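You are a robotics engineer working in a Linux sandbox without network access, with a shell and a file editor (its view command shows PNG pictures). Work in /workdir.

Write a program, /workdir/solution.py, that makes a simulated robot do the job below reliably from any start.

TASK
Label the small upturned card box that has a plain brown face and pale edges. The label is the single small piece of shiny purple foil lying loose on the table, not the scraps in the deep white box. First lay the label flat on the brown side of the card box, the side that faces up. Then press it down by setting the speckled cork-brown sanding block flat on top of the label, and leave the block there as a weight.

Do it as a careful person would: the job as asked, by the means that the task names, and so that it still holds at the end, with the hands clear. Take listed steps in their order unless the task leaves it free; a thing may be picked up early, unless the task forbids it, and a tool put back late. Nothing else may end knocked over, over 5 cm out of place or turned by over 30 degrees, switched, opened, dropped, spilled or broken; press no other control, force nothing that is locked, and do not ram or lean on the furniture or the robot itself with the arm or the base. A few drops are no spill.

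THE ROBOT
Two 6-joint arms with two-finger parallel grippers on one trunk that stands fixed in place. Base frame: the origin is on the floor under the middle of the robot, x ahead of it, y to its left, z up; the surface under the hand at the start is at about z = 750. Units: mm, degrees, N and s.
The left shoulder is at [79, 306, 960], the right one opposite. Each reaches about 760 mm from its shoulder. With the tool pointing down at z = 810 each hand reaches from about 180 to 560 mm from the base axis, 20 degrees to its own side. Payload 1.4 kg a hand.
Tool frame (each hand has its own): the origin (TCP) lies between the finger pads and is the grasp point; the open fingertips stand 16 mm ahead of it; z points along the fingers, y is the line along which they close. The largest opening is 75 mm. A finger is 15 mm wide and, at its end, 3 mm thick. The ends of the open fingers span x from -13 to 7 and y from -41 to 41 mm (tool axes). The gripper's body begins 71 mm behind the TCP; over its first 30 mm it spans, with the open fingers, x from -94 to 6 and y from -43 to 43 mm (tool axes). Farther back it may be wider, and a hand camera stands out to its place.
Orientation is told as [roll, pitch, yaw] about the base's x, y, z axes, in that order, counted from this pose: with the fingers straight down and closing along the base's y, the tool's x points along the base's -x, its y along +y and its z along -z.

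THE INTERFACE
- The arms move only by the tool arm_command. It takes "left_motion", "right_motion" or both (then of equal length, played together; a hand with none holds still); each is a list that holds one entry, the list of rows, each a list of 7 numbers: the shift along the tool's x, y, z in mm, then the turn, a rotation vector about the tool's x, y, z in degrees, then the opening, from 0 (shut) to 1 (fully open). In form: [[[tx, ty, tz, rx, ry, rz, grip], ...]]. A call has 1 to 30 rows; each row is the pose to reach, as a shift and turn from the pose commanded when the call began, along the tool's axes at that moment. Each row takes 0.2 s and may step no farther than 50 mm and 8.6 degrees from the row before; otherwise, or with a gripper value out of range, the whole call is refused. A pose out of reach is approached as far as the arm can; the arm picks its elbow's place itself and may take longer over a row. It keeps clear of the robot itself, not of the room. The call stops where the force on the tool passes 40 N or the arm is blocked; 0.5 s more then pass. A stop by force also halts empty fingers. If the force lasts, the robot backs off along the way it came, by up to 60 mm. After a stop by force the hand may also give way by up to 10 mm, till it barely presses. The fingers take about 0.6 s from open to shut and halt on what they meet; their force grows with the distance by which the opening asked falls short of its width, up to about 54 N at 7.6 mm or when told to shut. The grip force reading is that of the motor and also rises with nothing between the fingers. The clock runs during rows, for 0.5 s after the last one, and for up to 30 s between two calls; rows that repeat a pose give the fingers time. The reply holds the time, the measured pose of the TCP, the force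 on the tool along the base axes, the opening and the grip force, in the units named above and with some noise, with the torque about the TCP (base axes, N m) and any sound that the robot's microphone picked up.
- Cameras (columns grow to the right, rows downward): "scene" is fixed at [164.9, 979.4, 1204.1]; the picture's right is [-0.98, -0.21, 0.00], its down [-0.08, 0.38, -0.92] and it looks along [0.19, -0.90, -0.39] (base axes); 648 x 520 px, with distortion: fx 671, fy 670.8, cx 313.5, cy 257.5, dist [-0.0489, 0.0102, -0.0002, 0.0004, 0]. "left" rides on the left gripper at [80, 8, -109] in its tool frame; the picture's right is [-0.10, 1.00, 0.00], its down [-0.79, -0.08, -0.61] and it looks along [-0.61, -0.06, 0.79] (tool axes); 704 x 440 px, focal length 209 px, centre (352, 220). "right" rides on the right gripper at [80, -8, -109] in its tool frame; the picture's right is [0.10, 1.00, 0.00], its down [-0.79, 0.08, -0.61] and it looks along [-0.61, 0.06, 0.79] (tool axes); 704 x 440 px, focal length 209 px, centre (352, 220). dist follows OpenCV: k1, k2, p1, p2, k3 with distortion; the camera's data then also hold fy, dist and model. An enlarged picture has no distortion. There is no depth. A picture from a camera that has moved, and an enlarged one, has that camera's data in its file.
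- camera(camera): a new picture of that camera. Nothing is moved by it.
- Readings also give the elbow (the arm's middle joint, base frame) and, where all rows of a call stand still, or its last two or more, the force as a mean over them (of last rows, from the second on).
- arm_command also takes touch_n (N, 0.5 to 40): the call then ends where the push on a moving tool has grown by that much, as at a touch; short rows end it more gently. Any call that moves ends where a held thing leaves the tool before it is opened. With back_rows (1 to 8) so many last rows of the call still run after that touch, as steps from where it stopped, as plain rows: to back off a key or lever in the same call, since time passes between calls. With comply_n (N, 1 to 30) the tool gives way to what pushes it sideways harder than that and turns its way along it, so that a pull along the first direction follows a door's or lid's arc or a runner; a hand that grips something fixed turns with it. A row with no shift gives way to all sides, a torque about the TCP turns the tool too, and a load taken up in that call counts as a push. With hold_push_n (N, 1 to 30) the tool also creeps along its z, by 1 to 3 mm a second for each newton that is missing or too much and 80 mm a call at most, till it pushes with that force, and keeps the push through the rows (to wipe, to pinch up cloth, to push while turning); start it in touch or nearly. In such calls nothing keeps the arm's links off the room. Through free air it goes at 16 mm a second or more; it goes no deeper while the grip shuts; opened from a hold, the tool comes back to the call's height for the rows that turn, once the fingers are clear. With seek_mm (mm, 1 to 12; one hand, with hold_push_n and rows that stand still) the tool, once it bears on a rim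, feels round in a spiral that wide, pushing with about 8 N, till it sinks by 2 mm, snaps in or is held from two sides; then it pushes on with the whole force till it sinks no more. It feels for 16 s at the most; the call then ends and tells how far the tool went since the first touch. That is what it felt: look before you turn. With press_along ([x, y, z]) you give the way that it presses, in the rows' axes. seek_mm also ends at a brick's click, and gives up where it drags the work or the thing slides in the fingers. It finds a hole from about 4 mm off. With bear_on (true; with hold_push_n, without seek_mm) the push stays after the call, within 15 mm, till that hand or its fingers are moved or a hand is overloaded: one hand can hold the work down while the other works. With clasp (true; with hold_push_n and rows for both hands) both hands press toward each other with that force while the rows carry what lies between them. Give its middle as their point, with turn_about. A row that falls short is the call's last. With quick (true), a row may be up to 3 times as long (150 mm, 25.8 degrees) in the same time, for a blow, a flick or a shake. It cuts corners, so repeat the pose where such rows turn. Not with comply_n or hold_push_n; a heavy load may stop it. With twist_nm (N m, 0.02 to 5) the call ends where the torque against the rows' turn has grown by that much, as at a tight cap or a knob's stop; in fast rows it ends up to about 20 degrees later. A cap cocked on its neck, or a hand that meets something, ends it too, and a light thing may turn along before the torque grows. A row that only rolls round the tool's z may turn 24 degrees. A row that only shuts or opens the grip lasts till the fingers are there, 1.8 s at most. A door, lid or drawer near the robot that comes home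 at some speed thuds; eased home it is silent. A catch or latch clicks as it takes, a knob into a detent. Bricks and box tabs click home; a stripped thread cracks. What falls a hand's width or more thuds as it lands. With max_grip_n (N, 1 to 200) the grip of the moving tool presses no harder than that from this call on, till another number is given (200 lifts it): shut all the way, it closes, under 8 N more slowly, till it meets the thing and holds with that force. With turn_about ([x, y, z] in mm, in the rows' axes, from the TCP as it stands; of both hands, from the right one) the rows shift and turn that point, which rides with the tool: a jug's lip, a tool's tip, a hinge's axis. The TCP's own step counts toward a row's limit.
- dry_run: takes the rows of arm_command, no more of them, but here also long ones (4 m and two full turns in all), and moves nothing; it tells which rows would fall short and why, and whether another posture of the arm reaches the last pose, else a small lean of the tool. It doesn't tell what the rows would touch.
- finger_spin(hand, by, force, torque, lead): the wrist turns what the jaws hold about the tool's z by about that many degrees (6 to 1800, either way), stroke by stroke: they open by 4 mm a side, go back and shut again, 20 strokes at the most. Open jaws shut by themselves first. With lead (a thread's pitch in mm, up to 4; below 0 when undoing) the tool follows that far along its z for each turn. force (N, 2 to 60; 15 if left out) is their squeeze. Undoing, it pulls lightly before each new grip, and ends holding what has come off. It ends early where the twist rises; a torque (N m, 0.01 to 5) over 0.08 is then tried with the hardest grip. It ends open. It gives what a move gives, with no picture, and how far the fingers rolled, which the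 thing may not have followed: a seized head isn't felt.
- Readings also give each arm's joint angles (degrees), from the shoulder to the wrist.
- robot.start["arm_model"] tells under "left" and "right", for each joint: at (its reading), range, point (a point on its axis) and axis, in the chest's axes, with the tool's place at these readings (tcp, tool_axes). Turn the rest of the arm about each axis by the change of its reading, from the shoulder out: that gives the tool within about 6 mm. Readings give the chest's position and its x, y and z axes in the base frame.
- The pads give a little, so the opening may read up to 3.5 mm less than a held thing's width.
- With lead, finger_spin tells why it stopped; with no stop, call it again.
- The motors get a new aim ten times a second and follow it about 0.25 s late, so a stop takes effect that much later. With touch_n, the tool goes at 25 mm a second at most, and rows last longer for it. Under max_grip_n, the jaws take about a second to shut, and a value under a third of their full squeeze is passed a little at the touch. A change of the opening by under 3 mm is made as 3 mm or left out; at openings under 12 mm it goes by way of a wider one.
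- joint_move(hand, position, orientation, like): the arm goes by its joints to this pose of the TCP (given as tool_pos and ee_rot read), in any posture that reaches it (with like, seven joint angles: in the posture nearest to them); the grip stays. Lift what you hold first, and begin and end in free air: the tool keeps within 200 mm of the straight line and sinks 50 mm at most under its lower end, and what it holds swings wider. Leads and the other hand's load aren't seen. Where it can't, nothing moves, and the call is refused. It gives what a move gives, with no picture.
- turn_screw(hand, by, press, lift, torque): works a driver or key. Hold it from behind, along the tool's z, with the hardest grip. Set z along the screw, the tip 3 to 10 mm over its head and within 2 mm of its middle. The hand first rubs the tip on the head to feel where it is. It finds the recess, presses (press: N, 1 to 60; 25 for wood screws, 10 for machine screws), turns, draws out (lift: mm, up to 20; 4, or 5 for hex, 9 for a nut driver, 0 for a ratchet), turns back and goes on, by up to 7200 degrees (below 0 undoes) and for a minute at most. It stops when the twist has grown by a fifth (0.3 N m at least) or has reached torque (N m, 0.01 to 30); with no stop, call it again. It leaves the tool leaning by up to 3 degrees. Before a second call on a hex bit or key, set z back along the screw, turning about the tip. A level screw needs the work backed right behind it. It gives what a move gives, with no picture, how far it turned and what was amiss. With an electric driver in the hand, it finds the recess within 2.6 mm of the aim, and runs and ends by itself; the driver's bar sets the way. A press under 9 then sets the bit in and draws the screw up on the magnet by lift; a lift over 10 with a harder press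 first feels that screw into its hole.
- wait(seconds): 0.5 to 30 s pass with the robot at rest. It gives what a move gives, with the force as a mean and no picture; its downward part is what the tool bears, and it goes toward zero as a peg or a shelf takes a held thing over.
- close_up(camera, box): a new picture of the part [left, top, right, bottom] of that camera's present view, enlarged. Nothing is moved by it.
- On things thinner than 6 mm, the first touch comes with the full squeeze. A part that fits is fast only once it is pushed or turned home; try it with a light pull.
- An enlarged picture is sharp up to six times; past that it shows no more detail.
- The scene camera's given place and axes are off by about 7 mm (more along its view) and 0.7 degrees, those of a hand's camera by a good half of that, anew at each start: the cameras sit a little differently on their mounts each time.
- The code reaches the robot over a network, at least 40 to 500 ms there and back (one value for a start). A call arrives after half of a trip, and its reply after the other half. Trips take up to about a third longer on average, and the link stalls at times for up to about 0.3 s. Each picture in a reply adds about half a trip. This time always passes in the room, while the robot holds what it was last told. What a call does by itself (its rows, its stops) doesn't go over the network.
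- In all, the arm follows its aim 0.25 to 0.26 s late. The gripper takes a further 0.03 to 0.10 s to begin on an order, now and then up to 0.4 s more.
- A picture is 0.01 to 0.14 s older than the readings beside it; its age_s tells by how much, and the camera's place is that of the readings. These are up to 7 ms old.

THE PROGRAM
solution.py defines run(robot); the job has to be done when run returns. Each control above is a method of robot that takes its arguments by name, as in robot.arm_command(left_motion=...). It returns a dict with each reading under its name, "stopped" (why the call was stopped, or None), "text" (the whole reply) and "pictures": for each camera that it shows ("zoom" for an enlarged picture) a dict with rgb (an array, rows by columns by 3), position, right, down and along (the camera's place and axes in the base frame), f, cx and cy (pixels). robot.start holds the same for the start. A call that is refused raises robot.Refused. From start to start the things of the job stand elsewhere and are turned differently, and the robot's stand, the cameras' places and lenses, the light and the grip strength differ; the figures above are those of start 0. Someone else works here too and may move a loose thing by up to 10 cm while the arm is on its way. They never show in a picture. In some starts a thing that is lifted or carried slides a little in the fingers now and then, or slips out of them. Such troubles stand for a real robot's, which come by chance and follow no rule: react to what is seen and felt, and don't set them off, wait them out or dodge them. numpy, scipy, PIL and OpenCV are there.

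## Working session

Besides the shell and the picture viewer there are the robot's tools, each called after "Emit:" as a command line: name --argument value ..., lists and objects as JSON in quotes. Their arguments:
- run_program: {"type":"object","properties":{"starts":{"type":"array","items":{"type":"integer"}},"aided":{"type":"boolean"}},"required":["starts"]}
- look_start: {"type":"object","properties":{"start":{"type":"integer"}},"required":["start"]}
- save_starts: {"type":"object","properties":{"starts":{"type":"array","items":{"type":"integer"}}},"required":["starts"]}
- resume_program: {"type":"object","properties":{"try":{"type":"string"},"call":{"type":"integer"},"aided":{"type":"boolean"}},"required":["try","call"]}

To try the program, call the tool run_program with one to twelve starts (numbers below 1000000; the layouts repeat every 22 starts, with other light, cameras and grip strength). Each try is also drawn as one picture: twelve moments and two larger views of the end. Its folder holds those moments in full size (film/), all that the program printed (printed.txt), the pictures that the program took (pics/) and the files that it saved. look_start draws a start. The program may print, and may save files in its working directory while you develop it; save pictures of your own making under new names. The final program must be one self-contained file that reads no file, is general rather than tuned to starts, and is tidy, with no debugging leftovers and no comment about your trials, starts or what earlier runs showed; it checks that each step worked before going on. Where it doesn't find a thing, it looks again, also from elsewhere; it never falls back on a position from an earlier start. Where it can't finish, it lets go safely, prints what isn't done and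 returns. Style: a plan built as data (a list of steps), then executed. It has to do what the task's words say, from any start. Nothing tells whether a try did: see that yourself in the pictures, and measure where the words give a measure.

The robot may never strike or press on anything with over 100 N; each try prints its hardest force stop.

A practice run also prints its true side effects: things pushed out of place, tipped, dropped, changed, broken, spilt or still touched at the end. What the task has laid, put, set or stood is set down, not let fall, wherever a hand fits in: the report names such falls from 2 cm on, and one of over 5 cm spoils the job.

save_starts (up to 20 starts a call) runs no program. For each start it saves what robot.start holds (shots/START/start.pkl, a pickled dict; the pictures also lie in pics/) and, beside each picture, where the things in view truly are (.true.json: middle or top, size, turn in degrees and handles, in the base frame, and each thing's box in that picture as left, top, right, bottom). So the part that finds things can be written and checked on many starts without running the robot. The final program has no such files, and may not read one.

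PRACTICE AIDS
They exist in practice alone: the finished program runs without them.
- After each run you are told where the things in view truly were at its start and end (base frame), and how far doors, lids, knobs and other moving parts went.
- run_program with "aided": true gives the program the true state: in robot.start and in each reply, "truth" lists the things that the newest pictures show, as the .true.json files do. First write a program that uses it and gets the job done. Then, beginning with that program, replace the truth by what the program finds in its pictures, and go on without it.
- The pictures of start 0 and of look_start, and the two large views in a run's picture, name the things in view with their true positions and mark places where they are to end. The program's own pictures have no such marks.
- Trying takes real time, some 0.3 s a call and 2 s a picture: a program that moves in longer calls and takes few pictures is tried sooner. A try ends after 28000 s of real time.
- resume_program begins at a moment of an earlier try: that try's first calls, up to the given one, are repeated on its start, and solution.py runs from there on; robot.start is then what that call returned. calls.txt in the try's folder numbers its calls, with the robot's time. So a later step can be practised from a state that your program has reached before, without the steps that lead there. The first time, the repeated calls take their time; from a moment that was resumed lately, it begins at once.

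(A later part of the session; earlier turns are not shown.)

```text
truly, at the start (base frame, mm): offcut of foil middle [375.0, 55.0, 754.0], its own corners [[333.0, 61.0, 761.0], [356.0, 19.0, 754.0], [417.0, 50.0, 756.0], [392.0, 91.0, 760.0]], 100% lying open; upturned card box middle [416.0, 275.0, 784.0], turned -45.0 degrees; sanding block middle [457.0, -143.0, 765.0], turned 174.0 degrees; wooden box middle [369.0, 480.0, 846.0], turned 159.0 degrees; free end of the tape middle [333.0, -328.0, 828.0], slid to 0.0 (shut 0.0, open 45.0); swivel lid middle [373.0, 496.0, 851.0], turned to -0.0 degrees (shut 0.0, open 135.0); swivel lid middle [547.0, 193.0, 780.0], turned to 128.7 degrees (shut 0.0, open 135.0); wooden pot middle [490.0, 38.0, 758.0], turned -50.0 degrees; tape roll middle [417.0, -326.0, 808.0], turned to 0.0 degrees (shut 0.0, open 360.0); swivel lid middle [306.0, 512.0, 810.0], turned to -0.0 degrees (shut 0.0, open 135.0); wooden pot middle [548.0, 128.0, 761.0], turned -80.0 degrees; swivel lid middle [497.0, 506.0, 866.0], turned to -0.0 degrees (shut 0.0, open 135.0); red tape dispenser middle [405.0, -326.0, 798.0], turned -89.0 degrees; wooden box middle [550.0, 105.0, 763.0], turned -86.0 degrees; wooden box middle [307.0, 528.0, 809.0], turned 169.0 degrees; wooden box middle [410.0, 527.0, 823.0], turned -70.0 degrees
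truly, at the end (base frame, mm): upturned card box middle [416.0, 275.0, 784.0], turned -45.0 degrees; sanding block middle [426.0, 271.0, 834.0], turned -111.0 degrees; free end of the tape middle [333.0, -328.0, 828.0], slid to 0.0 (shut 0.0, open 45.0); wooden box middle [369.0, 480.0, 846.0], turned 159.0 degrees; swivel lid middle [306.0, 512.0, 810.0], turned to -0.0 degrees (shut 0.0, open 135.0); tape roll middle [417.0, -326.0, 808.0], turned to 0.0 degrees (shut 0.0, open 360.0); wooden box middle [307.0, 528.0, 809.0], turned 169.0 degrees; small patterned box middle [382.0, -397.0, 758.0], turned -92.0 degrees; swivel lid middle [308.0, 546.0, 809.0], turned to 0.0 degrees (shut 0.0, open 135.0); red tape dispenser middle [405.0, -326.0, 798.0], turned -89.0 degrees; red gift box lid middle [386.0, -516.0, 783.0], turned -93.0 degrees; wooden box middle [309.0, 562.0, 809.0], turned 173.0 degrees; wooden box middle [410.0, 527.0, 823.0], turned -70.0 degrees; swivel lid middle [497.0, 506.0, 866.0], turned to -0.0 degrees (shut 0.0, open 135.0); wooden box middle [497.0, 506.0, 849.0], turned -157.0 degrees; swivel lid middle [486.0, 540.0, 833.0], turned to -0.0 degrees (shut 0.0, open 135.0)
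truly, parts that move: free end of the tape slides from 0 (shut) to 45 (open) mm: 0 at the start, 0 to 0 on the way, 0 at the end; swivel lid turns from 0 (shut) to 135 (open) degrees: -0 at the start, -0 to -0 on the way, -0 at the end; swivel lid turns from 0 (shut) to 135 (open) degrees: 128.7 at the start, 128.7 to 128.7 on the way, 128.7 at the end; tape roll turns from 0 (shut) to 360 (open) degrees: 0 at the start, 0 to 0 on the way, 0 at the end; swivel lid turns from 0 (shut) to 135 (open) degrees: -0 at the start, -0 to -0 on the way, -0 at the end; swivel lid turns from 0 (shut) to 135 (open) degrees: -0 at the start, -0 to -0 on the way, -0 at the end; swivel lid turns from 0 (shut) to 135 (open) degrees: 0 at the start, 0 to 0 on the way, 0 at the end; swivel lid turns from 0 (shut) to 135 (open) degrees: 0 at the start, 0 to 0 on the way, 0 at the end
Done: the label lies on the box, under the sanding block.

start 1007: the program ran to its end; ended at 201 s after 114 calls; force stops 0; side effects: none; picture: runs/071_start1007/film.png
truly, at the start (base frame, mm): offcut of foil middle [275.0, 55.0, 754.0], its own corners [[233.0, 61.0, 761.0], [256.0, 19.0, 754.0], [317.0, 50.0, 756.0], [292.0, 91.0, 760.0]], 100% lying open; upturned card box middle [328.0, 301.0, 784.0], turned -58.0 degrees; sanding block middle [276.0, -132.0, 765.0], turned -101.0 degrees; swivel lid middle [447.0, 193.0, 780.0], turned to 128.7 degrees (shut 0.0, open 135.0); wooden pot middle [390.0, 38.0, 758.0], turned -50.0 degrees; wooden pot middle [448.0, 128.0, 761.0], turned -80.0 degrees; wooden box middle [450.0, 105.0, 763.0], turned -86.0 degrees; free end of the tape middle [233.0, -328.0, 828.0], slid to 0.0 (shut 0.0, open 45.0); wooden box middle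 [269.0, 480.0, 846.0], turned 159.0 degrees; wooden pot lid middle [507.0, -138.0, 782.0], turned -108.0 degrees; tape roll middle [317.0, -326.0, 808.0], turned to 0.0 degrees (shut 0.0, open 360.0); wooden pot middle [505.0, -159.0, 779.0], turned -115.0 degrees; wooden pot middle [499.0, -134.0, 762.0], turned 8.0 degrees; swivel lid middle [273.0, 496.0, 851.0], turned to -0.0 degrees (shut 0.0, open 135.0); wooden pot middle [499.0, -169.0, 762.0], turned -61.0 degrees; wooden pot lid middle [503.0, -192.0, 774.0], turned -87.0 degrees
truly, at the end (base frame, mm): upturned card box middle [328.0, 301.0, 784.0], turned -58.0 degrees; sanding block middle [329.0, 294.0, 834.0], turned -134.0 degrees; free end of the tape middle [233.0, -328.0, 828.0], slid to 0.0 (shut 0.0, open 45.0); tape roll middle [317.0, -326.0, 808.0], turned to 0.0 degrees (shut 0.0, open 360.0); wooden box middle [269.0, 480.0, 846.0], turned 159.0 degrees; swivel lid middle [273.0, 496.0, 851.0], turned to -0.0 degrees (shut 0.0, open 135.0); red tape dispenser middle [305.0, -326.0, 798.0], turned -89.0 degrees; small patterned box middle [282.0, -397.0, 758.0], turned -92.0 degrees; red gift box lid middle [286.0, -516.0, 783.0], turned -93.0 degrees; swivel lid middle [206.0, 512.0, 810.0], turned to -0.0 degrees (shut 0.0, open 135.0); wooden box middle [310.0, 527.0, 823.0], turned -70.0 degrees; swivel lid middle [397.0, 506.0, 866.0], turned to -0.0 degrees (shut 0.0, open 135.0); wooden box middle [397.0, 506.0, 849.0], turned -157.0 degrees; wooden box middle [207.0, 528.0, 809.0], turned 169.0 degrees; swivel lid middle [208.0, 546.0, 809.0], turned to 0.0 degrees (shut 0.0, open 135.0); swivel lid middle [240.0, 571.0, 827.0], turned to -0.0 degrees (shut 0.0, open 135.0)
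truly, parts that move: swivel lid turns from 0 (shut) to 135 (open) degrees: 128.7 at the start, 128.7 to 128.7 on the way, 128.7 at the end; free end of the tape slides from 0 (shut) to 45 (open) mm: 0 at the start, 0 to 0 on the way, 0 at the end; tape roll turns from 0 (shut) to 360 (open) degrees: 0 at the start, 0 to 0 on the way, 0 at the end; swivel lid turns from 0 (shut) to 135 (open) degrees: -0 at the start, -0 to -0 on the way, -0 at the end; swivel lid turns from 0 (shut) to 135 (open) degrees: 128.7 at the start, 128.7 to 128.7 on the way, 128.7 at the end; swivel lid turns from 0 (shut) to 135 (open) degrees: -0 at the start, -0 to -0 on the way, -0 at the end; swivel lid turns from 0 (shut) to 135 (open) degrees: 0 at the start, 0 to 0 on the way, 0 at the end; swivel lid turns from 0 (shut) to 135 (open) degrees: 0 at the start, 0 to 0 on the way, 0 at the end
Done: the label lies on the box, under the sanding block.

start 1008: the program ran to its end; ended at 168 s after 78 calls; force stops 0; side effects: none; picture: runs/071_start1008/film.png
truly, at the start (base frame, mm): offcut of foil middle [325.0, 205.0, 754.0], its own corners [[283.0, 211.0, 761.0], [306.0, 169.0, 754.0], [367.0, 200.0, 756.0], [342.0, 241.0, 760.0]], 100% lying open; upturned card box middle [379.0, 444.0, 784.0], turned -35.0 degrees; sanding block middle [382.0, 64.0, 765.0], turned 40.0 degrees; free end of the tape middle [283.0, -178.0, 828.0], slid to 0.0 (shut 0.0, open 45.0); tape roll middle [367.0, -176.0, 808.0], turned to 0.0 degrees (shut 0.0, open 360.0); red tape dispenser middle [355.0, -176.0, 798.0], turned -89.0 degrees; swivel lid middle [498.0, 343.0, 780.0], turned to 128.7 degrees (shut 0.0, open 135.0); wooden pot middle [440.0, 188.0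, 758.0], turned -50.0 degrees; wooden pot middle [498.0, 278.0, 761.0], turned -80.0 degrees; wooden box middle [500.0, 255.0, 763.0], turned -86.0 degrees; wooden box middle [319.0, 630.0, 846.0], turned 159.0 degrees; swivel lid middle [323.0, 646.0, 851.0], turned to -0.0 degrees (shut 0.0, open 135.0); wooden pot lid middle [557.0, 12.0, 782.0], turned -108.0 degrees; wooden pot middle [555.0, -9.0, 779.0], turned -115.0 degrees; small patterned box middle [332.0, -247.0, 758.0], turned -92.0 degrees; wooden pot middle [549.0, -19.0, 762.0], turned -61.0 degrees
truly, at the end (base frame, mm): upturned card box middle [379.0, 444.0, 784.0], turned -35.0 degrees; sanding block middle [387.0, 443.0, 834.0], turned -114.0 degrees; red gift box lid middle [336.0, -366.0, 783.0], turned -93.0 degrees; free end of the tape middle [283.0, -178.0, 828.0], slid to 0.0 (shut 0.0, open 45.0); small patterned box middle [332.0, -247.0, 758.0], turned -92.0 degrees; tape roll middle [367.0, -176.0, 808.0], turned to 0.0 degrees (shut 0.0, open 360.0); lattice lid middle [365.0, -568.0, 784.0], turned to -0.0 degrees (shut 0.0, open 100.0); red tape dispenser middle [355.0, -176.0, 798.0], turned -89.0 degrees; lattice incense box middle [365.0, -568.0, 765.0], turned -5.0 degrees; swivel lid middle [498.0, 343.0, 780.0], turned to 128.7 degrees (shut 0.0, open 135.0); wooden box middle [319.0, 630.0, 846.0], turned 159.0 degrees; wooden pot middle [440.0, 188.0, 758.0], turned -50.0 degrees; wooden pot middle [498.0, 278.0, 761.0], turned -80.0 degrees; swivel lid middle [323.0, 646.0, 851.0], turned to -0.0 degrees (shut 0.0, open 135.0); wooden box middle [500.0, 255.0, 763.0], turned -86.0 degrees; ribbon reel middle [538.0, -361.0, 774.0], turned -70.0 degrees
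truly, parts that move: free end of the tape slides from 0 (shut) to 45 (open) mm: 0 at the start, 0 to 0 on the way, 0 at the end; tape roll turns from 0 (shut) to 360 (open) degrees: 0 at the start, 0 to 0 on the way, 0 at the end; swivel lid turns from 0 (shut) to 135 (open) degrees: 128.7 at the start, 128.7 to 128.7 on the way, 128.7 at the end; swivel lid turns from 0 (shut) to 135 (open) degrees: -0 at the start, -0 to -0 on the way, -0 at the end; swivel lid turns from 0 (shut) to 135 (open) degrees: 128.7 at the start, 128.7 to 128.7 on the way, 128.7 at the end; lattice lid turns from 0 (shut) to 100 (open) degrees: -0 at the start, -0 to -0 on the way, -0 at the end; swivel lid turns from 0 (shut) to 135 (open) degrees: -0 at the start, -0 to -0 on the way, -0 at the end; swivel lid turns from 0 (shut) to 135 (open) degrees: 0 at the start, 0 to 0 on the way, 0 at the end
pick up the block: the sanding block has gone from under the hand
Done: the label lies on the box, under the sanding block.

start 1009: the program ran to its end; ended at 153 s after 93 calls; force stops 0; side effects: none; picture: runs/071_start1009/film.png
truly, at the start (base frame, mm): offcut of foil middle [375.0, 155.0, 754.0], its own corners [[333.0, 161.0, 761.0], [356.0, 119.0, 754.0], [417.0, 150.0, 756.0], [392.0, 191.0, 760.0]], 100% lying open; upturned card box middle [401.0, 424.0, 784.0], turned 161.0 degrees; sanding block middle [327.0, -25.0, 765.0], turned 159.0 degrees; free end of the tape middle [333.0, -228.0, 828.0], slid to 0.0 (shut 0.0, open 45.0); wooden box middle [369.0, 580.0, 846.0], turned 159.0 degrees; wooden pot middle [490.0, 138.0, 758.0], turned -50.0 degrees; swivel lid middle [373.0, 596.0, 851.0], turned to -0.0 degrees (shut 0.0, open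 135.0); swivel lid middle [548.0, 293.0, 780.0], turned to 128.7 degrees (shut 0.0, open 135.0); tape roll middle [417.0, -226.0, 808.0], turned to 0.0 degrees (shut 0.0, open 360.0); red tape dispenser middle [405.0, -226.0, 798.0], turned -89.0 degrees; swivel lid middle [306.0, 612.0, 810.0], turned to -0.0 degrees (shut 0.0, open 135.0); wooden pot middle [548.0, 228.0, 761.0], turned -80.0 degrees; wooden box middle [550.0, 205.0, 763.0], turned -86.0 degrees; wooden box middle [307.0, 628.0, 809.0], turned 169.0 degrees; wooden box middle [410.0, 627.0, 823.0], turned -70.0 degrees; swivel lid middle [308.0, 646.0, 809.0], turned to 0.0 degrees (shut 0.0, open 135.0)
truly, at the end (base frame, mm): upturned card box middle [401.0, 424.0, 784.0], turned 161.0 degrees; sanding block middle [400.0, 421.0, 834.0], turned -89.0 degrees; free end of the tape middle [333.0, -228.0, 828.0], slid to 0.0 (shut 0.0, open 45.0); red gift box lid middle [386.0, -416.0, 783.0], turned -93.0 degrees; small patterned box middle [382.0, -297.0, 758.0], turned -92.0 degrees; tape roll middle [417.0, -226.0, 808.0], turned to 0.0 degrees (shut 0.0, open 360.0); wooden box middle [369.0, 580.0, 846.0], turned 159.0 degrees; red tape dispenser middle [405.0, -226.0, 798.0], turned -89.0 degrees; swivel lid middle [373.0, 596.0, 851.0], turned to -0.0 degrees (shut 0.0, open 135.0); wooden box middle [307.0, 628.0, 809.0], turned 169.0 degrees; swivel lid middle [308.0, 646.0, 809.0], turned to 0.0 degrees (shut 0.0, open 135.0); lattice lid middle [415.0, -618.0, 784.0], turned to -0.0 degrees (shut 0.0, open 100.0); wooden box middle [410.0, 627.0, 823.0], turned -70.0 degrees; swivel lid middle [548.0, 293.0, 780.0], turned to 128.7 degrees (shut 0.0, open 135.0); lattice incense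 box middle [415.0, -618.0, 765.0], turned -5.0 degrees; wooden box middle [309.0, 662.0, 809.0], turned 173.0 degrees
truly, parts that move: free end of the tape slides from 0 (shut) to 45 (open) mm: 0 at the start, 0 to 0 on the way, 0 at the end; swivel lid turns from 0 (shut) to 135 (open) degrees: -0 at the start, -0 to -0 on the way, -0 at the end; swivel lid turns from 0 (shut) to 135 (open) degrees: 128.7 at the start, 128.7 to 128.7 on the way, 128.7 at the end; tape roll turns from 0 (shut) to 360 (open) degrees: 0 at the start, 0 to 0 on the way, 0 at the end; swivel lid turns from 0 (shut) to 135 (open) degrees: -0 at the start, -0 to -0 on the way, -0 at the end; swivel lid turns from 0 (shut) to 135 (open) degrees: 0 at the start, 0 to 0 on the way, 0 at the end; swivel lid turns from 0 (shut) to 135 (open) degrees: -0 at the start, -0 to -0 on the way, -0 at the end; swivel lid turns from 0 (shut) to 135 (open) degrees: -0 at the start, -0 to -0 on the way, -0 at the end
Done: the label lies on the box, under the sanding block.

start 1010: the program ran to its end; ended at 139 s after 88 calls; force stops 0; side effects: none; picture: runs/071_start1010/film.png
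truly, at the start (base frame, mm): offcut of foil middle [325.0, 305.0, 754.0], its own corners [[283.0, 311.0, 761.0], [306.0, 269.0, 754.0], [367.0, 300.0, 756.0], [342.0, 341.0, 760.0]], 100% lying open; upturned card box middle [306.0, 496.0, 784.0], turned 125.0 degrees; sanding block middle [352.0, 165.0, 765.0], turned -14.0 degrees; free end of the tape middle [283.0, -78.0, 828.0], slid to 0.0 (shut 0.0, open 45.0); tape roll middle [367.0, -76.0, 808.0], turned to 0.0 degrees (shut 0.0, open 360.0); red tape dispenser middle [355.0, -76.0, 798.0], turned -89.0 degrees; small patterned box middle [332.0, -147.0, 758.0], turned -92.0 degrees; wooden pot middle [440.0, 288.0, 758.0], turned -50.0 degrees; ball of spoilt foil middle [499.0, -156.0, 910.0], turned 98.0 degrees; swivel lid middle [498.0, 443.0, 780.0], turned to 128.7 degrees (shut 0.0, open 135.0); wooden box middle [500.0, 355.0, 763.0], turned -86.0 degrees; wooden pot middle [498.0, 378.0, 761.0], turned -80.0 degrees; wooden pot middle [553.0, 23.0, 780.0], turned -95.0 degrees; wooden pot lid middle [553.0, 58.0, 774.0], turned -87.0 degrees; wooden pot lid middle [549.0, -32.0, 782.0], turned -111.0 degrees; wooden pot lid middle [549.0, -47.0, 785.0], turned -105.0 degrees
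truly, at the end (base frame, mm): upturned card box middle [307.0, 496.0, 784.0], turned 125.0 degrees; sanding block middle [308.0, 490.0, 834.0], turned 43.0 degrees; lattice lid middle [365.0, -468.0, 784.0], turned to -0.0 degrees (shut 0.0, open 100.0); red gift box lid middle [336.0, -266.0, 783.0], turned -93.0 degrees; lattice incense box middle [365.0, -468.0, 765.0], turned -5.0 degrees; wooden pot middle [440.0, 288.0, 758.0], turned -50.0 degrees; wooden box middle [500.0, 355.0, 763.0], turned -86.0 degrees; wooden pot middle [498.0, 378.0, 761.0], turned -80.0 degrees; swivel lid middle [498.0, 443.0, 780.0], turned to 128.7 degrees (shut 0.0, open 135.0); small patterned box middle [332.0, -147.0, 758.0], turned -92.0 degrees; flattened cream paper packet middle [295.0, -642.0, 760.0], turned -93.0 degrees; cream paper packet middle [295.0, -654.0, 775.0]; free end of the tape middle [283.0, -78.0, 828.0], slid to 0.0 (shut 0.0, open 45.0); ball of spoilt foil middle [499.0, -156.0, 910.0], turned 98.0 degrees; cream paper packet middle [380.0, -660.0, 775.0]; shallow white box middle [382.0, -660.0, 780.0], turned -97.0 degrees
truly, parts that move: free end of the tape slides from 0 (shut) to 45 (open) mm: 0 at the start, 0 to 0 on the way, 0 at the end; tape roll turns from 0 (shut) to 360 (open) degrees: 0 at the start, 0 to 0 on the way, 0 at the end; swivel lid turns from 0 (shut) to 135 (open) degrees: 128.7 at the start, 128.7 to 128.7 on the way, 128.7 at the end; lattice lid turns from 0 (shut) to 100 (open) degrees: -0 at the start, -0 to -0 on the way, -0 at the end; swivel lid turns from 0 (shut) to 135 (open) degrees: 128.7 at the start, 128.7 to 128.7 on the way, 128.7 at the end; swivel lid turns from 0 (shut) to 135 (open) degrees: -0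 at the start, -0 to -0 on the way, -0 at the end; swivel lid turns from 0 (shut) to 135 (open) degrees: -0 at the start, -0 to -0 on the way, -0 at the end; swivel lid turns from 0 (shut) to 135 (open) degrees: -0 at the start, -0 to -0 on the way, -0 at the end
pick up the label: the left arm was stopped: stopped in row 1 (left hand): the held thing left the tool; the commanded pose is now the measured one
Done: the label lies on the box, under the sanding block.
```

```bash
cd /workdir && python3 tools/lastlabel.py runs/071_start* && ls runs/071_start1010 runs/071_start1010/film && cut -c1-170 runs/071_start1010/calls.txt | head -50
```

```text
runs/071_start1010:
calls.txt
film
film.png
pics
printed.txt
solution.py

runs/071_start1010/film:
00_0s.png
01_13s.png
02_25s.png
03_38s.png
04_50s.png
05_62s.png
06_78s.png
07_92s.png
08_104s.png
09_119s.png
10_132s.png
11_139s.png
1 2.1 s arm_command
2 6.3 s arm_command
3 9.1 s arm_command
4 9.2 s camera
5 13.3 s arm_command
6 13.3 s camera
7 15.6 s arm_command
8 17.6 s arm_command
9 17.6 s camera
10 19.6 s arm_command
11 21.2 s arm_command
12 23.2 s arm_command
13 24.4 s arm_command
14 25.4 s arm_command
15 27.1 s arm_command
16 28.2 s arm_command
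17 29.9 s arm_command
18 32.3 s arm_command
19 33.7 s arm_command
20 36.0 s arm_command
21 36.1 s camera
22 37.7 s arm_command
23 39.7 s arm_command
24 39.7 s camera
25 41.2 s arm_command
26 42.6 s arm_command
27 44.4 s arm_command
28 45.6 s arm_command
29 46.7 s arm_command
30 47.9 s arm_command
31 49.3 s arm_command
32 50.3 s arm_command
33 52.3 s arm_command
34 55.3 s arm_command
35 55.4 s camera
36 59.4 s arm_command
37 59.5 s camera
38 62.1 s arm_command
39 62.1 s camera
40 63.6 s arm_command
41 67.2 s arm_command
42 68.8 s arm_command
43 70.0 s arm_command
44 71.6 s arm_command
45 73.2 s arm_command
46 74.6 s arm_command
47 77.0 s arm_command
48 78.4 s arm_command
49 79.4 s arm_command
50 80.4 s arm_command
```

View /workdir/view/a.png

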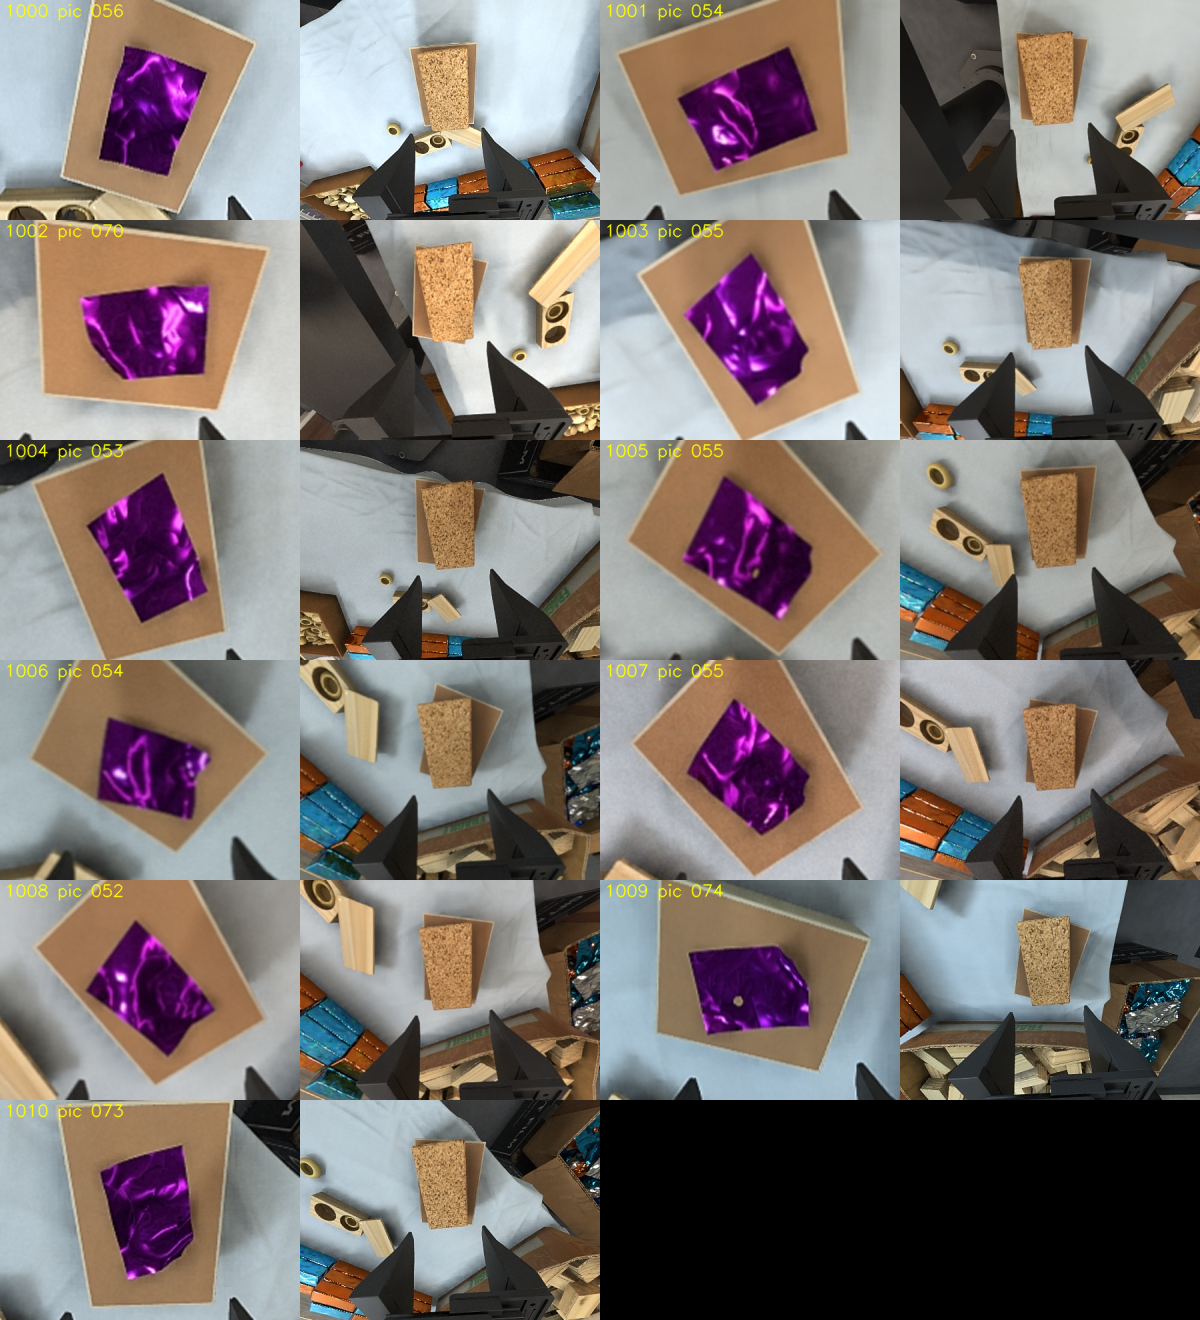

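Emit:
run_program --starts '[1011,1012,1013,1014,1015,1016,1017,1018,1019,1020,1021]'

```text
start 1011: the program ran to its end; ended at 168 s after 75 calls; force stops 0; side effects: none; picture: runs/072_start1011/film.png
truly, at the start (base frame, mm): offcut of foil middle [375.0, 155.0, 754.0], its own corners [[333.0, 161.0, 761.0], [356.0, 119.0, 754.0], [417.0, 150.0, 756.0], [392.0, 191.0, 760.0]], 100% lying open; upturned card box middle [429.0, 419.0, 784.0], turned 81.0 degrees; sanding block middle [446.0, 11.0, 765.0], turned 165.0 degrees; free end of the tape middle [333.0, -228.0, 828.0], slid to 0.0 (shut 0.0, open 45.0); wooden pot middle [490.0, 138.0, 758.0], turned -50.0 degrees; tape roll middle [417.0, -226.0, 808.0], turned to 0.0 degrees (shut 0.0, open 360.0); red tape dispenser middle [405.0, -226.0, 798.0], turned -89.0 degrees; swivel lid middle [548.0, 293.0, 780.0], turned to 128.7 degrees (shut 0.0, open 135.0); wooden box middle [369.0, 580.0, 846.0], turned 159.0 degrees; swivel lid middle [373.0, 596.0, 851.0], turned to -0.0 degrees (shut 0.0, open 135.0); wooden pot middle [548.0, 228.0, 761.0], turned -80.0 degrees; wooden box middle [550.0, 205.0, 763.0], turned -86.0 degrees; swivel lid middle [306.0, 612.0, 810.0], turned to -0.0 degrees (shut 0.0, open 135.0); small patterned box middle [382.0, -297.0, 758.0], turned -92.0 degrees; wooden box middle [307.0, 628.0, 809.0], turned 169.0 degrees; wooden box middle [410.0, 627.0, 823.0], turned -70.0 degrees
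truly, at the end (base frame, mm): upturned card box middle [512.0, 459.0, 784.0], turned 79.0 degrees; sanding block middle [507.0, 457.0, 834.0], turned 179.0 degrees; red gift box lid middle [386.0, -416.0, 783.0], turned -93.0 degrees; free end of the tape middle [333.0, -228.0, 828.0], slid to 0.0 (shut 0.0, open 45.0); small patterned box middle [382.0, -297.0, 758.0], turned -92.0 degrees; tape roll middle [417.0, -226.0, 808.0], turned to 0.0 degrees (shut 0.0, open 360.0); red tape dispenser middle [405.0, -226.0, 798.0], turned -89.0 degrees; wooden box middle [369.0, 580.0, 846.0], turned 159.0 degrees; swivel lid middle [373.0, 596.0, 851.0], turned to -0.0 degrees (shut 0.0, open 135.0); wooden box middle [307.0, 628.0, 809.0], turned 169.0 degrees; lattice lid middle [415.0, -618.0, 784.0], turned to -0.0 degrees (shut 0.0, open 100.0); lattice incense box middle [415.0, -618.0, 765.0], turned -5.0 degrees; wooden box middle [410.0, 627.0, 823.0], turned -70.0 degrees; swivel lid middle [548.0, 293.0, 780.0], turned to 128.7 degrees (shut 0.0, open 135.0); wooden box middle [309.0, 662.0, 809.0], turned 173.0 degrees; swivel lid middle [497.0, 606.0, 866.0], turned to -0.0 degrees (shut 0.0, open 135.0)
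truly, parts that move: free end of the tape slides from 0 (shut) to 45 (open) mm: 0 at the start, 0 to 0 on the way, 0 at the end; tape roll turns from 0 (shut) to 360 (open) degrees: 0 at the start, 0 to 0 on the way, 0 at the end; swivel lid turns from 0 (shut) to 135 (open) degrees: 128.7 at the start, 128.7 to 128.7 on the way, 128.7 at the end; swivel lid turns from 0 (shut) to 135 (open) degrees: -0 at the start, -0 to -0 on the way, -0 at the end; swivel lid turns from 0 (shut) to 135 (open) degrees: -0 at the start, -0 to -0 on the way, -0 at the end; lattice lid turns from 0 (shut) to 100 (open) degrees: -0 at the start, -0 to -0 on the way, -0 at the end; swivel lid turns from 0 (shut) to 135 (open) degrees: 128.7 at the start, -0 to 128.7 on the way, -0 at the end; swivel lid turns from 0 (shut) to 135 (open) degrees: -0 at the start, -0 to -0 on the way, -0 at the end
Done: the label lies on the box, under the sanding block.

start 1012: the program ran to its end; ended at 129 s after 72 calls; force stops 0; side effects: none; picture: runs/072_start1012/film.png
truly, at the start (base frame, mm): offcut of foil middle [325.0, 205.0, 754.0], its own corners [[283.0, 211.0, 761.0], [306.0, 169.0, 754.0], [367.0, 200.0, 756.0], [342.0, 241.0, 760.0]], 100% lying open; upturned card box middle [425.0, 447.0, 784.0], turned -60.0 degrees; sanding block middle [284.0, 40.0, 765.0], turned -77.0 degrees; free end of the tape middle [283.0, -178.0, 828.0], slid to 0.0 (shut 0.0, open 45.0); tape roll middle [367.0, -176.0, 808.0], turned to 0.0 degrees (shut 0.0, open 360.0); red tape dispenser middle [355.0, -176.0, 798.0], turned -89.0 degrees; wooden box middle [319.0, 630.0, 846.0], turned 159.0 degrees; swivel lid middle [323.0, 646.0, 851.0], turned to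 -0.0 degrees (shut 0.0, open 135.0); swivel lid middle [498.0, 343.0, 780.0], turned to 128.7 degrees (shut 0.0, open 135.0); small patterned box middle [332.0, -247.0, 758.0], turned -92.0 degrees; wooden pot middle [440.0, 188.0, 758.0], turned -50.0 degrees; wooden pot middle [555.0, -9.0, 779.0], turned -115.0 degrees; wooden pot lid middle [557.0, 12.0, 782.0], turned -108.0 degrees; wooden pot lid middle [553.0, -42.0, 774.0], turned -87.0 degrees; wooden pot middle [549.0, -19.0, 762.0], turned -61.0 degrees; wooden pot middle [549.0, 16.0, 762.0], turned 8.0 degrees
truly, at the end (base frame, mm): upturned card box middle [425.0, 447.0, 784.0], turned -60.0 degrees; sanding block middle [433.0, 444.0, 834.0], turned 40.0 degrees; red gift box lid middle [336.0, -366.0, 783.0], turned -93.0 degrees; free end of the tape middle [283.0, -178.0, 828.0], slid to 0.0 (shut 0.0, open 45.0); small patterned box middle [332.0, -247.0, 758.0], turned -92.0 degrees; tape roll middle [367.0, -176.0, 808.0], turned to 0.0 degrees (shut 0.0, open 360.0); lattice lid middle [365.0, -568.0, 784.0], turned to -0.0 degrees (shut 0.0, open 100.0); red tape dispenser middle [355.0, -176.0, 798.0], turned -89.0 degrees; swivel lid middle [498.0, 343.0, 780.0], turned to 128.7 degrees (shut 0.0, open 135.0); lattice incense box middle [365.0, -568.0, 765.0], turned -5.0 degrees; wooden box middle [319.0, 630.0, 846.0], turned 159.0 degrees; wooden pot middle [440.0, 188.0, 758.0], turned -50.0 degrees; wooden pot middle [498.0, 278.0, 761.0], turned -80.0 degrees; swivel lid middle [323.0, 646.0, 851.0], turned to -0.0 degrees (shut 0.0, open 135.0); wooden box middle [500.0, 255.0, 763.0], turned -86.0 degrees; ribbon reel middle [538.0, -361.0, 774.0], turned -70.0 degrees
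truly, parts that move: free end of the tape slides from 0 (shut) to 45 (open) mm: 0 at the start, 0 to 0 on the way, 0 at the end; tape roll turns from 0 (shut) to 360 (open) degrees: 0 at the start, 0 to 0 on the way, 0 at the end; swivel lid turns from 0 (shut) to 135 (open) degrees: -0 at the start, -0 to -0 on the way, -0 at the end; swivel lid turns from 0 (shut) to 135 (open) degrees: 128.7 at the start, 128.7 to 128.7 on the way, 128.7 at the end; swivel lid turns from 0 (shut) to 135 (open) degrees: -0 at the start, -0 to -0 on the way, -0 at the end; lattice lid turns from 0 (shut) to 100 (open) degrees: -0 at the start, -0 to -0 on the way, -0 at the end; swivel lid turns from 0 (shut) to 135 (open) degrees: -0 at the start, -0 to -0 on the way, -0 at the end; swivel lid turns from 0 (shut) to 135 (open) degrees: 0 at the start, 0 to 0 on the way, 0 at the end
Done: the label lies on the box, under the sanding block.

start 1013: the program ran to its end; ended at 226 s after 128 calls; force stops 0; side effects: none; picture: runs/072_start1013/film.png
truly, at the start (base frame, mm): offcut of foil middle [325.0, -45.0, 754.0], its own corners [[283.0, -39.0, 761.0], [306.0, -81.0, 754.0], [367.0, -50.0, 756.0], [342.0, -9.0, 760.0]], 100% lying open; upturned card box middle [336.0, 166.0, 784.0], turned 174.0 degrees; sanding block middle [395.0, -168.0, 765.0], turned 115.0 degrees; wooden pot middle [440.0, -62.0, 758.0], turned -50.0 degrees; wooden pot lid middle [557.0, -238.0, 782.0], turned -108.0 degrees; wooden pot middle [555.0, -259.0, 779.0], turned -115.0 degrees; wooden box middle [500.0, 5.0, 763.0], turned -86.0 degrees; wooden pot middle [586.0, -250.0, 783.0], turned 123.0 degrees; tape roll middle [367.0, -426.0, 808.0], turned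 to 0.0 degrees (shut 0.0, open 360.0); wooden pot middle [498.0, 28.0, 761.0], turned -80.0 degrees; wooden pot middle [585.0, -236.0, 762.0], turned 165.0 degrees; free end of the tape middle [283.0, -428.0, 828.0], slid to 0.0 (shut 0.0, open 45.0); red tape dispenser middle [355.0, -426.0, 798.0], turned -89.0 degrees; wooden pot lid middle [621.0, -240.0, 783.0], turned -85.0 degrees; wooden pot middle [620.0, -238.0, 762.0], turned 23.0 degrees; wooden pot middle [595.0, -322.0, 784.0], turned -86.0 degrees
truly, at the end (base frame, mm): upturned card box middle [406.0, 196.0, 784.0], turned 176.0 degrees; sanding block middle [407.0, 192.0, 834.0], turned 90.0 degrees; free end of the tape middle [283.0, -428.0, 828.0], slid to 0.0 (shut 0.0, open 45.0); tape roll middle [367.0, -426.0, 808.0], turned to 0.0 degrees (shut 0.0, open 360.0); red tape dispenser middle [355.0, -426.0, 798.0], turned -89.0 degrees; small patterned box middle [332.0, -497.0, 758.0], turned -92.0 degrees; red gift box lid middle [336.0, -616.0, 783.0], turned -93.0 degrees; offcut of foil middle [511.0, -566.0, 933.0], its own corners [[472.0, -527.0, 920.0], [499.0, -621.0, 932.0], [552.0, -605.0, 946.0], [526.0, -513.0, 927.0]], 100% lying open; ball of spoilt foil middle [497.0, -595.0, 911.0], turned -74.0 degrees; ribbon reel middle [533.0, -518.0, 774.0], turned -90.0 degrees; big cardboard carton middle [482.0, 563.0, 825.0], turned -90.0 degrees; wooden pot middle [555.0, -259.0, 779.0], turned -115.0 degrees; ball of spoilt foil middle [516.0, -643.0, 910.0], turned 67.0 degrees; wooden pot middle [581.0, -390.0, 779.0], turned -83.0 degrees; wooden pot lid middle [557.0, -238.0, 782.0], turned -108.0 degrees; wooden pot lid middle [583.0, -314.0, 776.0], turned -90.0 degrees
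truly, parts that move: tape roll turns from 0 (shut) to 360 (open) degrees: 0 at the start, 0 to 0 on the way, 0 at the end; free end of the tape slides from 0 (shut) to 45 (open) mm: 0 at the start, 0 to 0 on the way, 0 at the end; swivel lid turns from 0 (shut) to 135 (open) degrees: 128.7 at the start, 128.7 to 128.7 on the way, 128.7 at the end; swivel lid turns from 0 (shut) to 135 (open) degrees: -0 at the start, -0 to -0 on the way, -0 at the end; swivel lid turns from 0 (shut) to 135 (open) degrees: -0 at the start, -0 to -0 on the way, -0 at the end; swivel lid turns from 0 (shut) to 135 (open) degrees: 0 at the start, 0 to 0 on the way, 0 at the end; swivel lid turns from 0 (shut) to 135 (open) degrees: 128.7 at the start, 128.7 to 128.7 on the way, 128.7 at the end; swivel lid turns from 0 (shut) to 135 (open) degrees: -0 at the start, -0 to -0 on the way, -0 at the end
Done: the label lies on the box, under the sanding block.

start 1014: the program ran to its end; ended at 224 s after 118 calls; force stops 0; side effects: none; picture: runs/072_start1014/film.png
truly, at the start (base frame, mm): offcut of foil middle [375.0, 155.0, 754.0], its own corners [[333.0, 161.0, 761.0], [356.0, 119.0, 754.0], [417.0, 150.0, 756.0], [392.0, 191.0, 760.0]], 100% lying open; upturned card box middle [433.0, 331.0, 784.0], turned 101.0 degrees; sanding block middle [450.0, -41.0, 765.0], turned -135.0 degrees; free end of the tape middle [333.0, -228.0, 828.0], slid to 0.0 (shut 0.0, open 45.0); tape roll middle [417.0, -226.0, 808.0], turned to 0.0 degrees (shut 0.0, open 360.0); red tape dispenser middle [405.0, -226.0, 798.0], turned -89.0 degrees; swivel lid middle [548.0, 293.0, 780.0], turned to 128.7 degrees (shut 0.0, open 135.0); wooden pot middle [490.0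, 138.0, 758.0], turned -50.0 degrees; wooden box middle [369.0, 580.0, 846.0], turned 159.0 degrees; wooden pot middle [548.0, 228.0, 761.0], turned -80.0 degrees; wooden box middle [550.0, 205.0, 763.0], turned -86.0 degrees; swivel lid middle [373.0, 596.0, 851.0], turned to -0.0 degrees (shut 0.0, open 135.0); swivel lid middle [306.0, 612.0, 810.0], turned to -0.0 degrees (shut 0.0, open 135.0); small patterned box middle [382.0, -297.0, 758.0], turned -92.0 degrees; wooden box middle [410.0, 627.0, 823.0], turned -70.0 degrees; swivel lid middle [497.0, 606.0, 866.0], turned to -0.0 degrees (shut 0.0, open 135.0)
truly, at the end (base frame, mm): upturned card box middle [433.0, 331.0, 784.0], turned 101.0 degrees; sanding block middle [443.0, 331.0, 834.0], turned -163.0 degrees; free end of the tape middle [333.0, -228.0, 828.0], slid to 0.0 (shut 0.0, open 45.0); red gift box lid middle [386.0, -416.0, 783.0], turned -93.0 degrees; small patterned box middle [382.0, -297.0, 758.0], turned -92.0 degrees; tape roll middle [417.0, -226.0, 808.0], turned to 0.0 degrees (shut 0.0, open 360.0); wooden box middle [369.0, 580.0, 846.0], turned 159.0 degrees; red tape dispenser middle [405.0, -226.0, 798.0], turned -89.0 degrees; swivel lid middle [373.0, 596.0, 851.0], turned to -0.0 degrees (shut 0.0, open 135.0); ball of spoilt foil middle [549.0, -306.0, 910.0], turned 98.0 degrees; offcut of foil middle [561.0, -366.0, 933.0], its own corners [[522.0, -327.0, 920.0], [549.0, -421.0, 932.0], [602.0, -405.0, 946.0], [576.0, -313.0, 927.0]], 100% lying open; lattice lid middle [415.0, -618.0, 784.0], turned to -0.0 degrees (shut 0.0, open 100.0); wooden box middle [410.0, 627.0, 823.0], turned -70.0 degrees; swivel lid middle [548.0, 293.0, 780.0], turned to 128.7 degrees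 (shut 0.0, open 135.0); lattice incense box middle [415.0, -618.0, 765.0], turned -5.0 degrees; offcut of foil middle [603.0, -435.0, 932.0], its own corners [[553.0, -419.0, 933.0], [569.0, -471.0, 938.0], [653.0, -449.0, 938.0], [637.0, -398.0, 932.0]], 100% lying open
truly, parts that move: free end of the tape slides from 0 (shut) to 45 (open) mm: 0 at the start, 0 to 0 on the way, 0 at the end; tape roll turns from 0 (shut) to 360 (open) degrees: 0 at the start, 0 to 0 on the way, 0 at the end; swivel lid turns from 0 (shut) to 135 (open) degrees: 128.7 at the start, 128.7 to 128.7 on the way, 128.7 at the end; swivel lid turns from 0 (shut) to 135 (open) degrees: -0 at the start, -0 to -0 on the way, -0 at the end; swivel lid turns from 0 (shut) to 135 (open) degrees: -0 at the start, -0 to -0 on the way, -0 at the end; swivel lid turns from 0 (shut) to 135 (open) degrees: -0 at the start, -0 to -0 on the way, -0 at the end; swivel lid turns from 0 (shut) to 135 (open) degrees: 128.7 at the start, -0 to 128.7 on the way, 128.7 at the end; swivel lid turns from 0 (shut) to 135 (open) degrees: 0 at the start, 0 to 0 on the way, 0 at the end
Done: the label lies on the box, under the sanding block.

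start 1015: the program ran to its end; ended at 271 s after 124 calls; force stops 0; side effects: none; picture: runs/072_start1015/film.png
truly, at the start (base frame, mm): offcut of foil middle [425.0, 105.0, 754.0], its own corners [[383.0, 111.0, 761.0], [406.0, 69.0, 754.0], [467.0, 100.0, 756.0], [442.0, 141.0, 760.0]], 100% lying open; upturned card box middle [443.0, 364.0, 784.0], turned 34.0 degrees; sanding block middle [474.0, -93.0, 765.0], turned -73.0 degrees; free end of the tape middle [383.0, -278.0, 828.0], slid to 0.0 (shut 0.0, open 45.0); wooden box middle [419.0, 530.0, 846.0], turned 159.0 degrees; swivel lid middle [597.0, 243.0, 780.0], turned to 128.7 degrees (shut 0.0, open 135.0); wooden pot middle [540.0, 88.0, 758.0], turned -50.0 degrees; tape roll middle [467.0, -276.0, 808.0], turned to 0.0 degrees (shut 0.0, open 360.0); swivel lid middle [423.0, 546.0, 851.0], turned to -0.0 degrees (shut 0.0, open 135.0); wooden pot middle [598.0, 178.0, 761.0], turned -80.0 degrees; wooden box middle [600.0, 155.0, 763.0], turned -86.0 degrees; red tape dispenser middle [455.0, -276.0, 798.0], turned -88.0 degrees; swivel lid middle [356.0, 562.0, 810.0], turned to -0.0 degrees (shut 0.0, open 135.0); swivel lid middle [440.0, 538.0, 779.0], turned to 0.0 degrees (shut 0.0, open 135.0); wooden box middle [357.0, 578.0, 809.0], turned 169.0 degrees; swivel lid middle [358.0, 596.0, 809.0], turned to 0.0 degrees (shut 0.0, open 135.0)
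truly, at the end (base frame, mm): upturned card box middle [443.0, 364.0, 784.0], turned 34.0 degrees; sanding block middle [425.0, 365.0, 834.0], turned -39.0 degrees; free end of the tape middle [383.0, -278.0, 828.0], slid to 0.0 (shut 0.0, open 45.0); red gift box lid middle [436.0, -466.0, 783.0], turned -93.0 degrees; wooden box middle [419.0, 530.0, 846.0], turned 159.0 degrees; small patterned box middle [432.0, -347.0, 758.0], turned -92.0 degrees; swivel lid middle [423.0, 546.0, 851.0], turned to -0.0 degrees (shut 0.0, open 135.0); tape roll middle [467.0, -276.0, 808.0], turned to 0.0 degrees (shut 0.0, open 360.0); red tape dispenser middle [455.0, -276.0, 798.0], turned -88.0 degrees; swivel lid middle [440.0, 538.0, 779.0], turned to 0.0 degrees (shut 0.0, open 135.0); wooden box middle [460.0, 577.0, 823.0], turned -70.0 degrees; swivel lid middle [460.0, 577.0, 806.0], turned to 0.0 degrees (shut 0.0, open 135.0); offcut of foil middle [612.0, -416.0, 933.0], its own corners [[572.0, -377.0, 920.0], [599.0, -471.0, 932.0], [652.0, -455.0, 946.0], [626.0, -363.0, 927.0]], 100% lying open; swivel lid middle [547.0, 556.0, 866.0], turned to -0.0 degrees (shut 0.0, open 135.0); wooden box middle [547.0, 556.0, 849.0], turned -157.0 degrees; swivel lid middle [536.0, 590.0, 833.0], turned to -0.0 degrees (shut 0.0, open 135.0)
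truly, parts that move: free end of the tape slides from 0 (shut) to 45 (open) mm: 0 at the start, 0 to 0 on the way, 0 at the end; swivel lid turns from 0 (shut) to 135 (open) degrees: 128.7 at the start, 128.7 to 128.7 on the way, 128.7 at the end; tape roll turns from 0 (shut) to 360 (open) degrees: 0 at the start, 0 to 0 on the way, 0 at the end; swivel lid turns from 0 (shut) to 135 (open) degrees: -0 at the start, -0 to -0 on the way, -0 at the end; swivel lid turns from 0 (shut) to 135 (open) degrees: -0 at the start, -0 to -0 on the way, -0 at the end; swivel lid turns from 0 (shut) to 135 (open) degrees: 0 at the start, 0 to 0 on the way, 0 at the end; swivel lid turns from 0 (shut) to 135 (open) degrees: 0 at the start, 0 to 0 on the way, 0 at the end; swivel lid turns from 0 (shut) to 135 (open) degrees: -0 at the start, -0 to -0 on the way, -0 at the end
bring the block within reach: the sanding block has gone from under the hand
Done: the label lies on the box, under the sanding block.

start 1016: the program ran to its end; ended at 155 s after 93 calls; force stops 0; side effects: none; picture: runs/072_start1016/film.png
truly, at the start (base frame, mm): offcut of foil middle [325.0, 5.0, 754.0], its own corners [[283.0, 11.0, 761.0], [306.0, -31.0, 754.0], [367.0, 0.0, 756.0], [342.0, 41.0, 760.0]], 100% lying open; upturned card box middle [363.0, 238.0, 784.0], turned 142.0 degrees; sanding block middle [276.0, -87.0, 765.0], turned -80.0 degrees; wooden box middle [319.0, 430.0, 846.0], turned 159.0 degrees; swivel lid middle [323.0, 446.0, 851.0], turned to -0.0 degrees (shut 0.0, open 135.0); swivel lid middle [447.0, 456.0, 866.0], turned to -0.0 degrees (shut 0.0, open 135.0); swivel lid middle [497.0, 143.0, 780.0], turned to 128.7 degrees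 (shut 0.0, open 135.0); wooden box middle [447.0, 456.0, 849.0], turned -157.0 degrees; wooden box middle [360.0, 477.0, 823.0], turned -70.0 degrees; swivel lid middle [256.0, 462.0, 810.0], turned to -0.0 degrees (shut 0.0, open 135.0); swivel lid middle [444.0, 453.0, 785.0], turned to 0.0 degrees (shut 0.0, open 135.0); swivel lid middle [436.0, 490.0, 833.0], turned to -0.0 degrees (shut 0.0, open 135.0); swivel lid middle [538.0, 432.0, 833.0], turned to 0.0 degrees (shut 0.0, open 135.0); wooden box middle [436.0, 490.0, 816.0], turned 14.0 degrees; wooden box middle [538.0, 432.0, 816.0], turned 178.0 degrees; swivel lid middle [425.0, 520.0, 865.0], turned to -0.0 degrees (shut 0.0, open 135.0)
truly, at the end (base frame, mm): upturned card box middle [363.0, 238.0, 784.0], turned 143.0 degrees; sanding block middle [368.0, 241.0, 834.0], turned -114.0 degrees; free end of the tape middle [283.0, -378.0, 828.0], slid to 0.0 (shut 0.0, open 45.0); wooden box middle [319.0, 430.0, 846.0], turned 159.0 degrees; swivel lid middle [323.0, 446.0, 851.0], turned to -0.0 degrees (shut 0.0, open 135.0); swivel lid middle [256.0, 462.0, 810.0], turned to -0.0 degrees (shut 0.0, open 135.0); tape roll middle [367.0, -376.0, 808.0], turned to 0.0 degrees (shut 0.0, open 360.0); wooden box middle [257.0, 478.0, 809.0], turned 169.0 degrees; swivel lid middle [258.0, 496.0, 809.0], turned to 0.0 degrees (shut 0.0, open 135.0); wooden box middle [360.0, 477.0, 823.0], turned -70.0 degrees; red tape dispenser middle [355.0, -376.0, 798.0], turned -89.0 degrees; wooden box middle [259.0, 512.0, 809.0], turned 173.0 degrees; wooden box middle [306.0, 523.0, 827.0], turned -82.0 degrees; small patterned box middle [332.0, -447.0, 758.0], turned -92.0 degrees; swivel lid middle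 [311.0, 564.0, 881.0], turned to 0.0 degrees (shut 0.0, open 135.0); swivel lid middle [447.0, 456.0, 866.0], turned to -0.0 degrees (shut 0.0, open 135.0)
truly, parts that move: swivel lid turns from 0 (shut) to 135 (open) degrees: -0 at the start, -0 to -0 on the way, -0 at the end; swivel lid turns from 0 (shut) to 135 (open) degrees: -0 at the start, -0 to -0 on the way, -0 at the end; swivel lid turns from 0 (shut) to 135 (open) degrees: 128.7 at the start, 128.7 to 128.7 on the way, 128.7 at the end; swivel lid turns from 0 (shut) to 135 (open) degrees: -0 at the start, -0 to -0 on the way, -0 at the end; swivel lid turns from 0 (shut) to 135 (open) degrees: 0 at the start, 0 to 0 on the way, 0 at the end; swivel lid turns from 0 (shut) to 135 (open) degrees: -0 at the start, -0 to -0 on the way, -0 at the end; swivel lid turns from 0 (shut) to 135 (open) degrees: 0 at the start, 0 to 0 on the way, 0 at the end; swivel lid turns from 0 (shut) to 135 (open) degrees: -0 at the start, -0 to -0 on the way, -0 at the end
pick up the block: the sanding block has gone from under the hand
Done: the label lies on the box, under the sanding block.

start 1017: the program ran to its end; ended at 154 s after 96 calls; force stops 0; side effects: none; picture: runs/072_start1017/film.png
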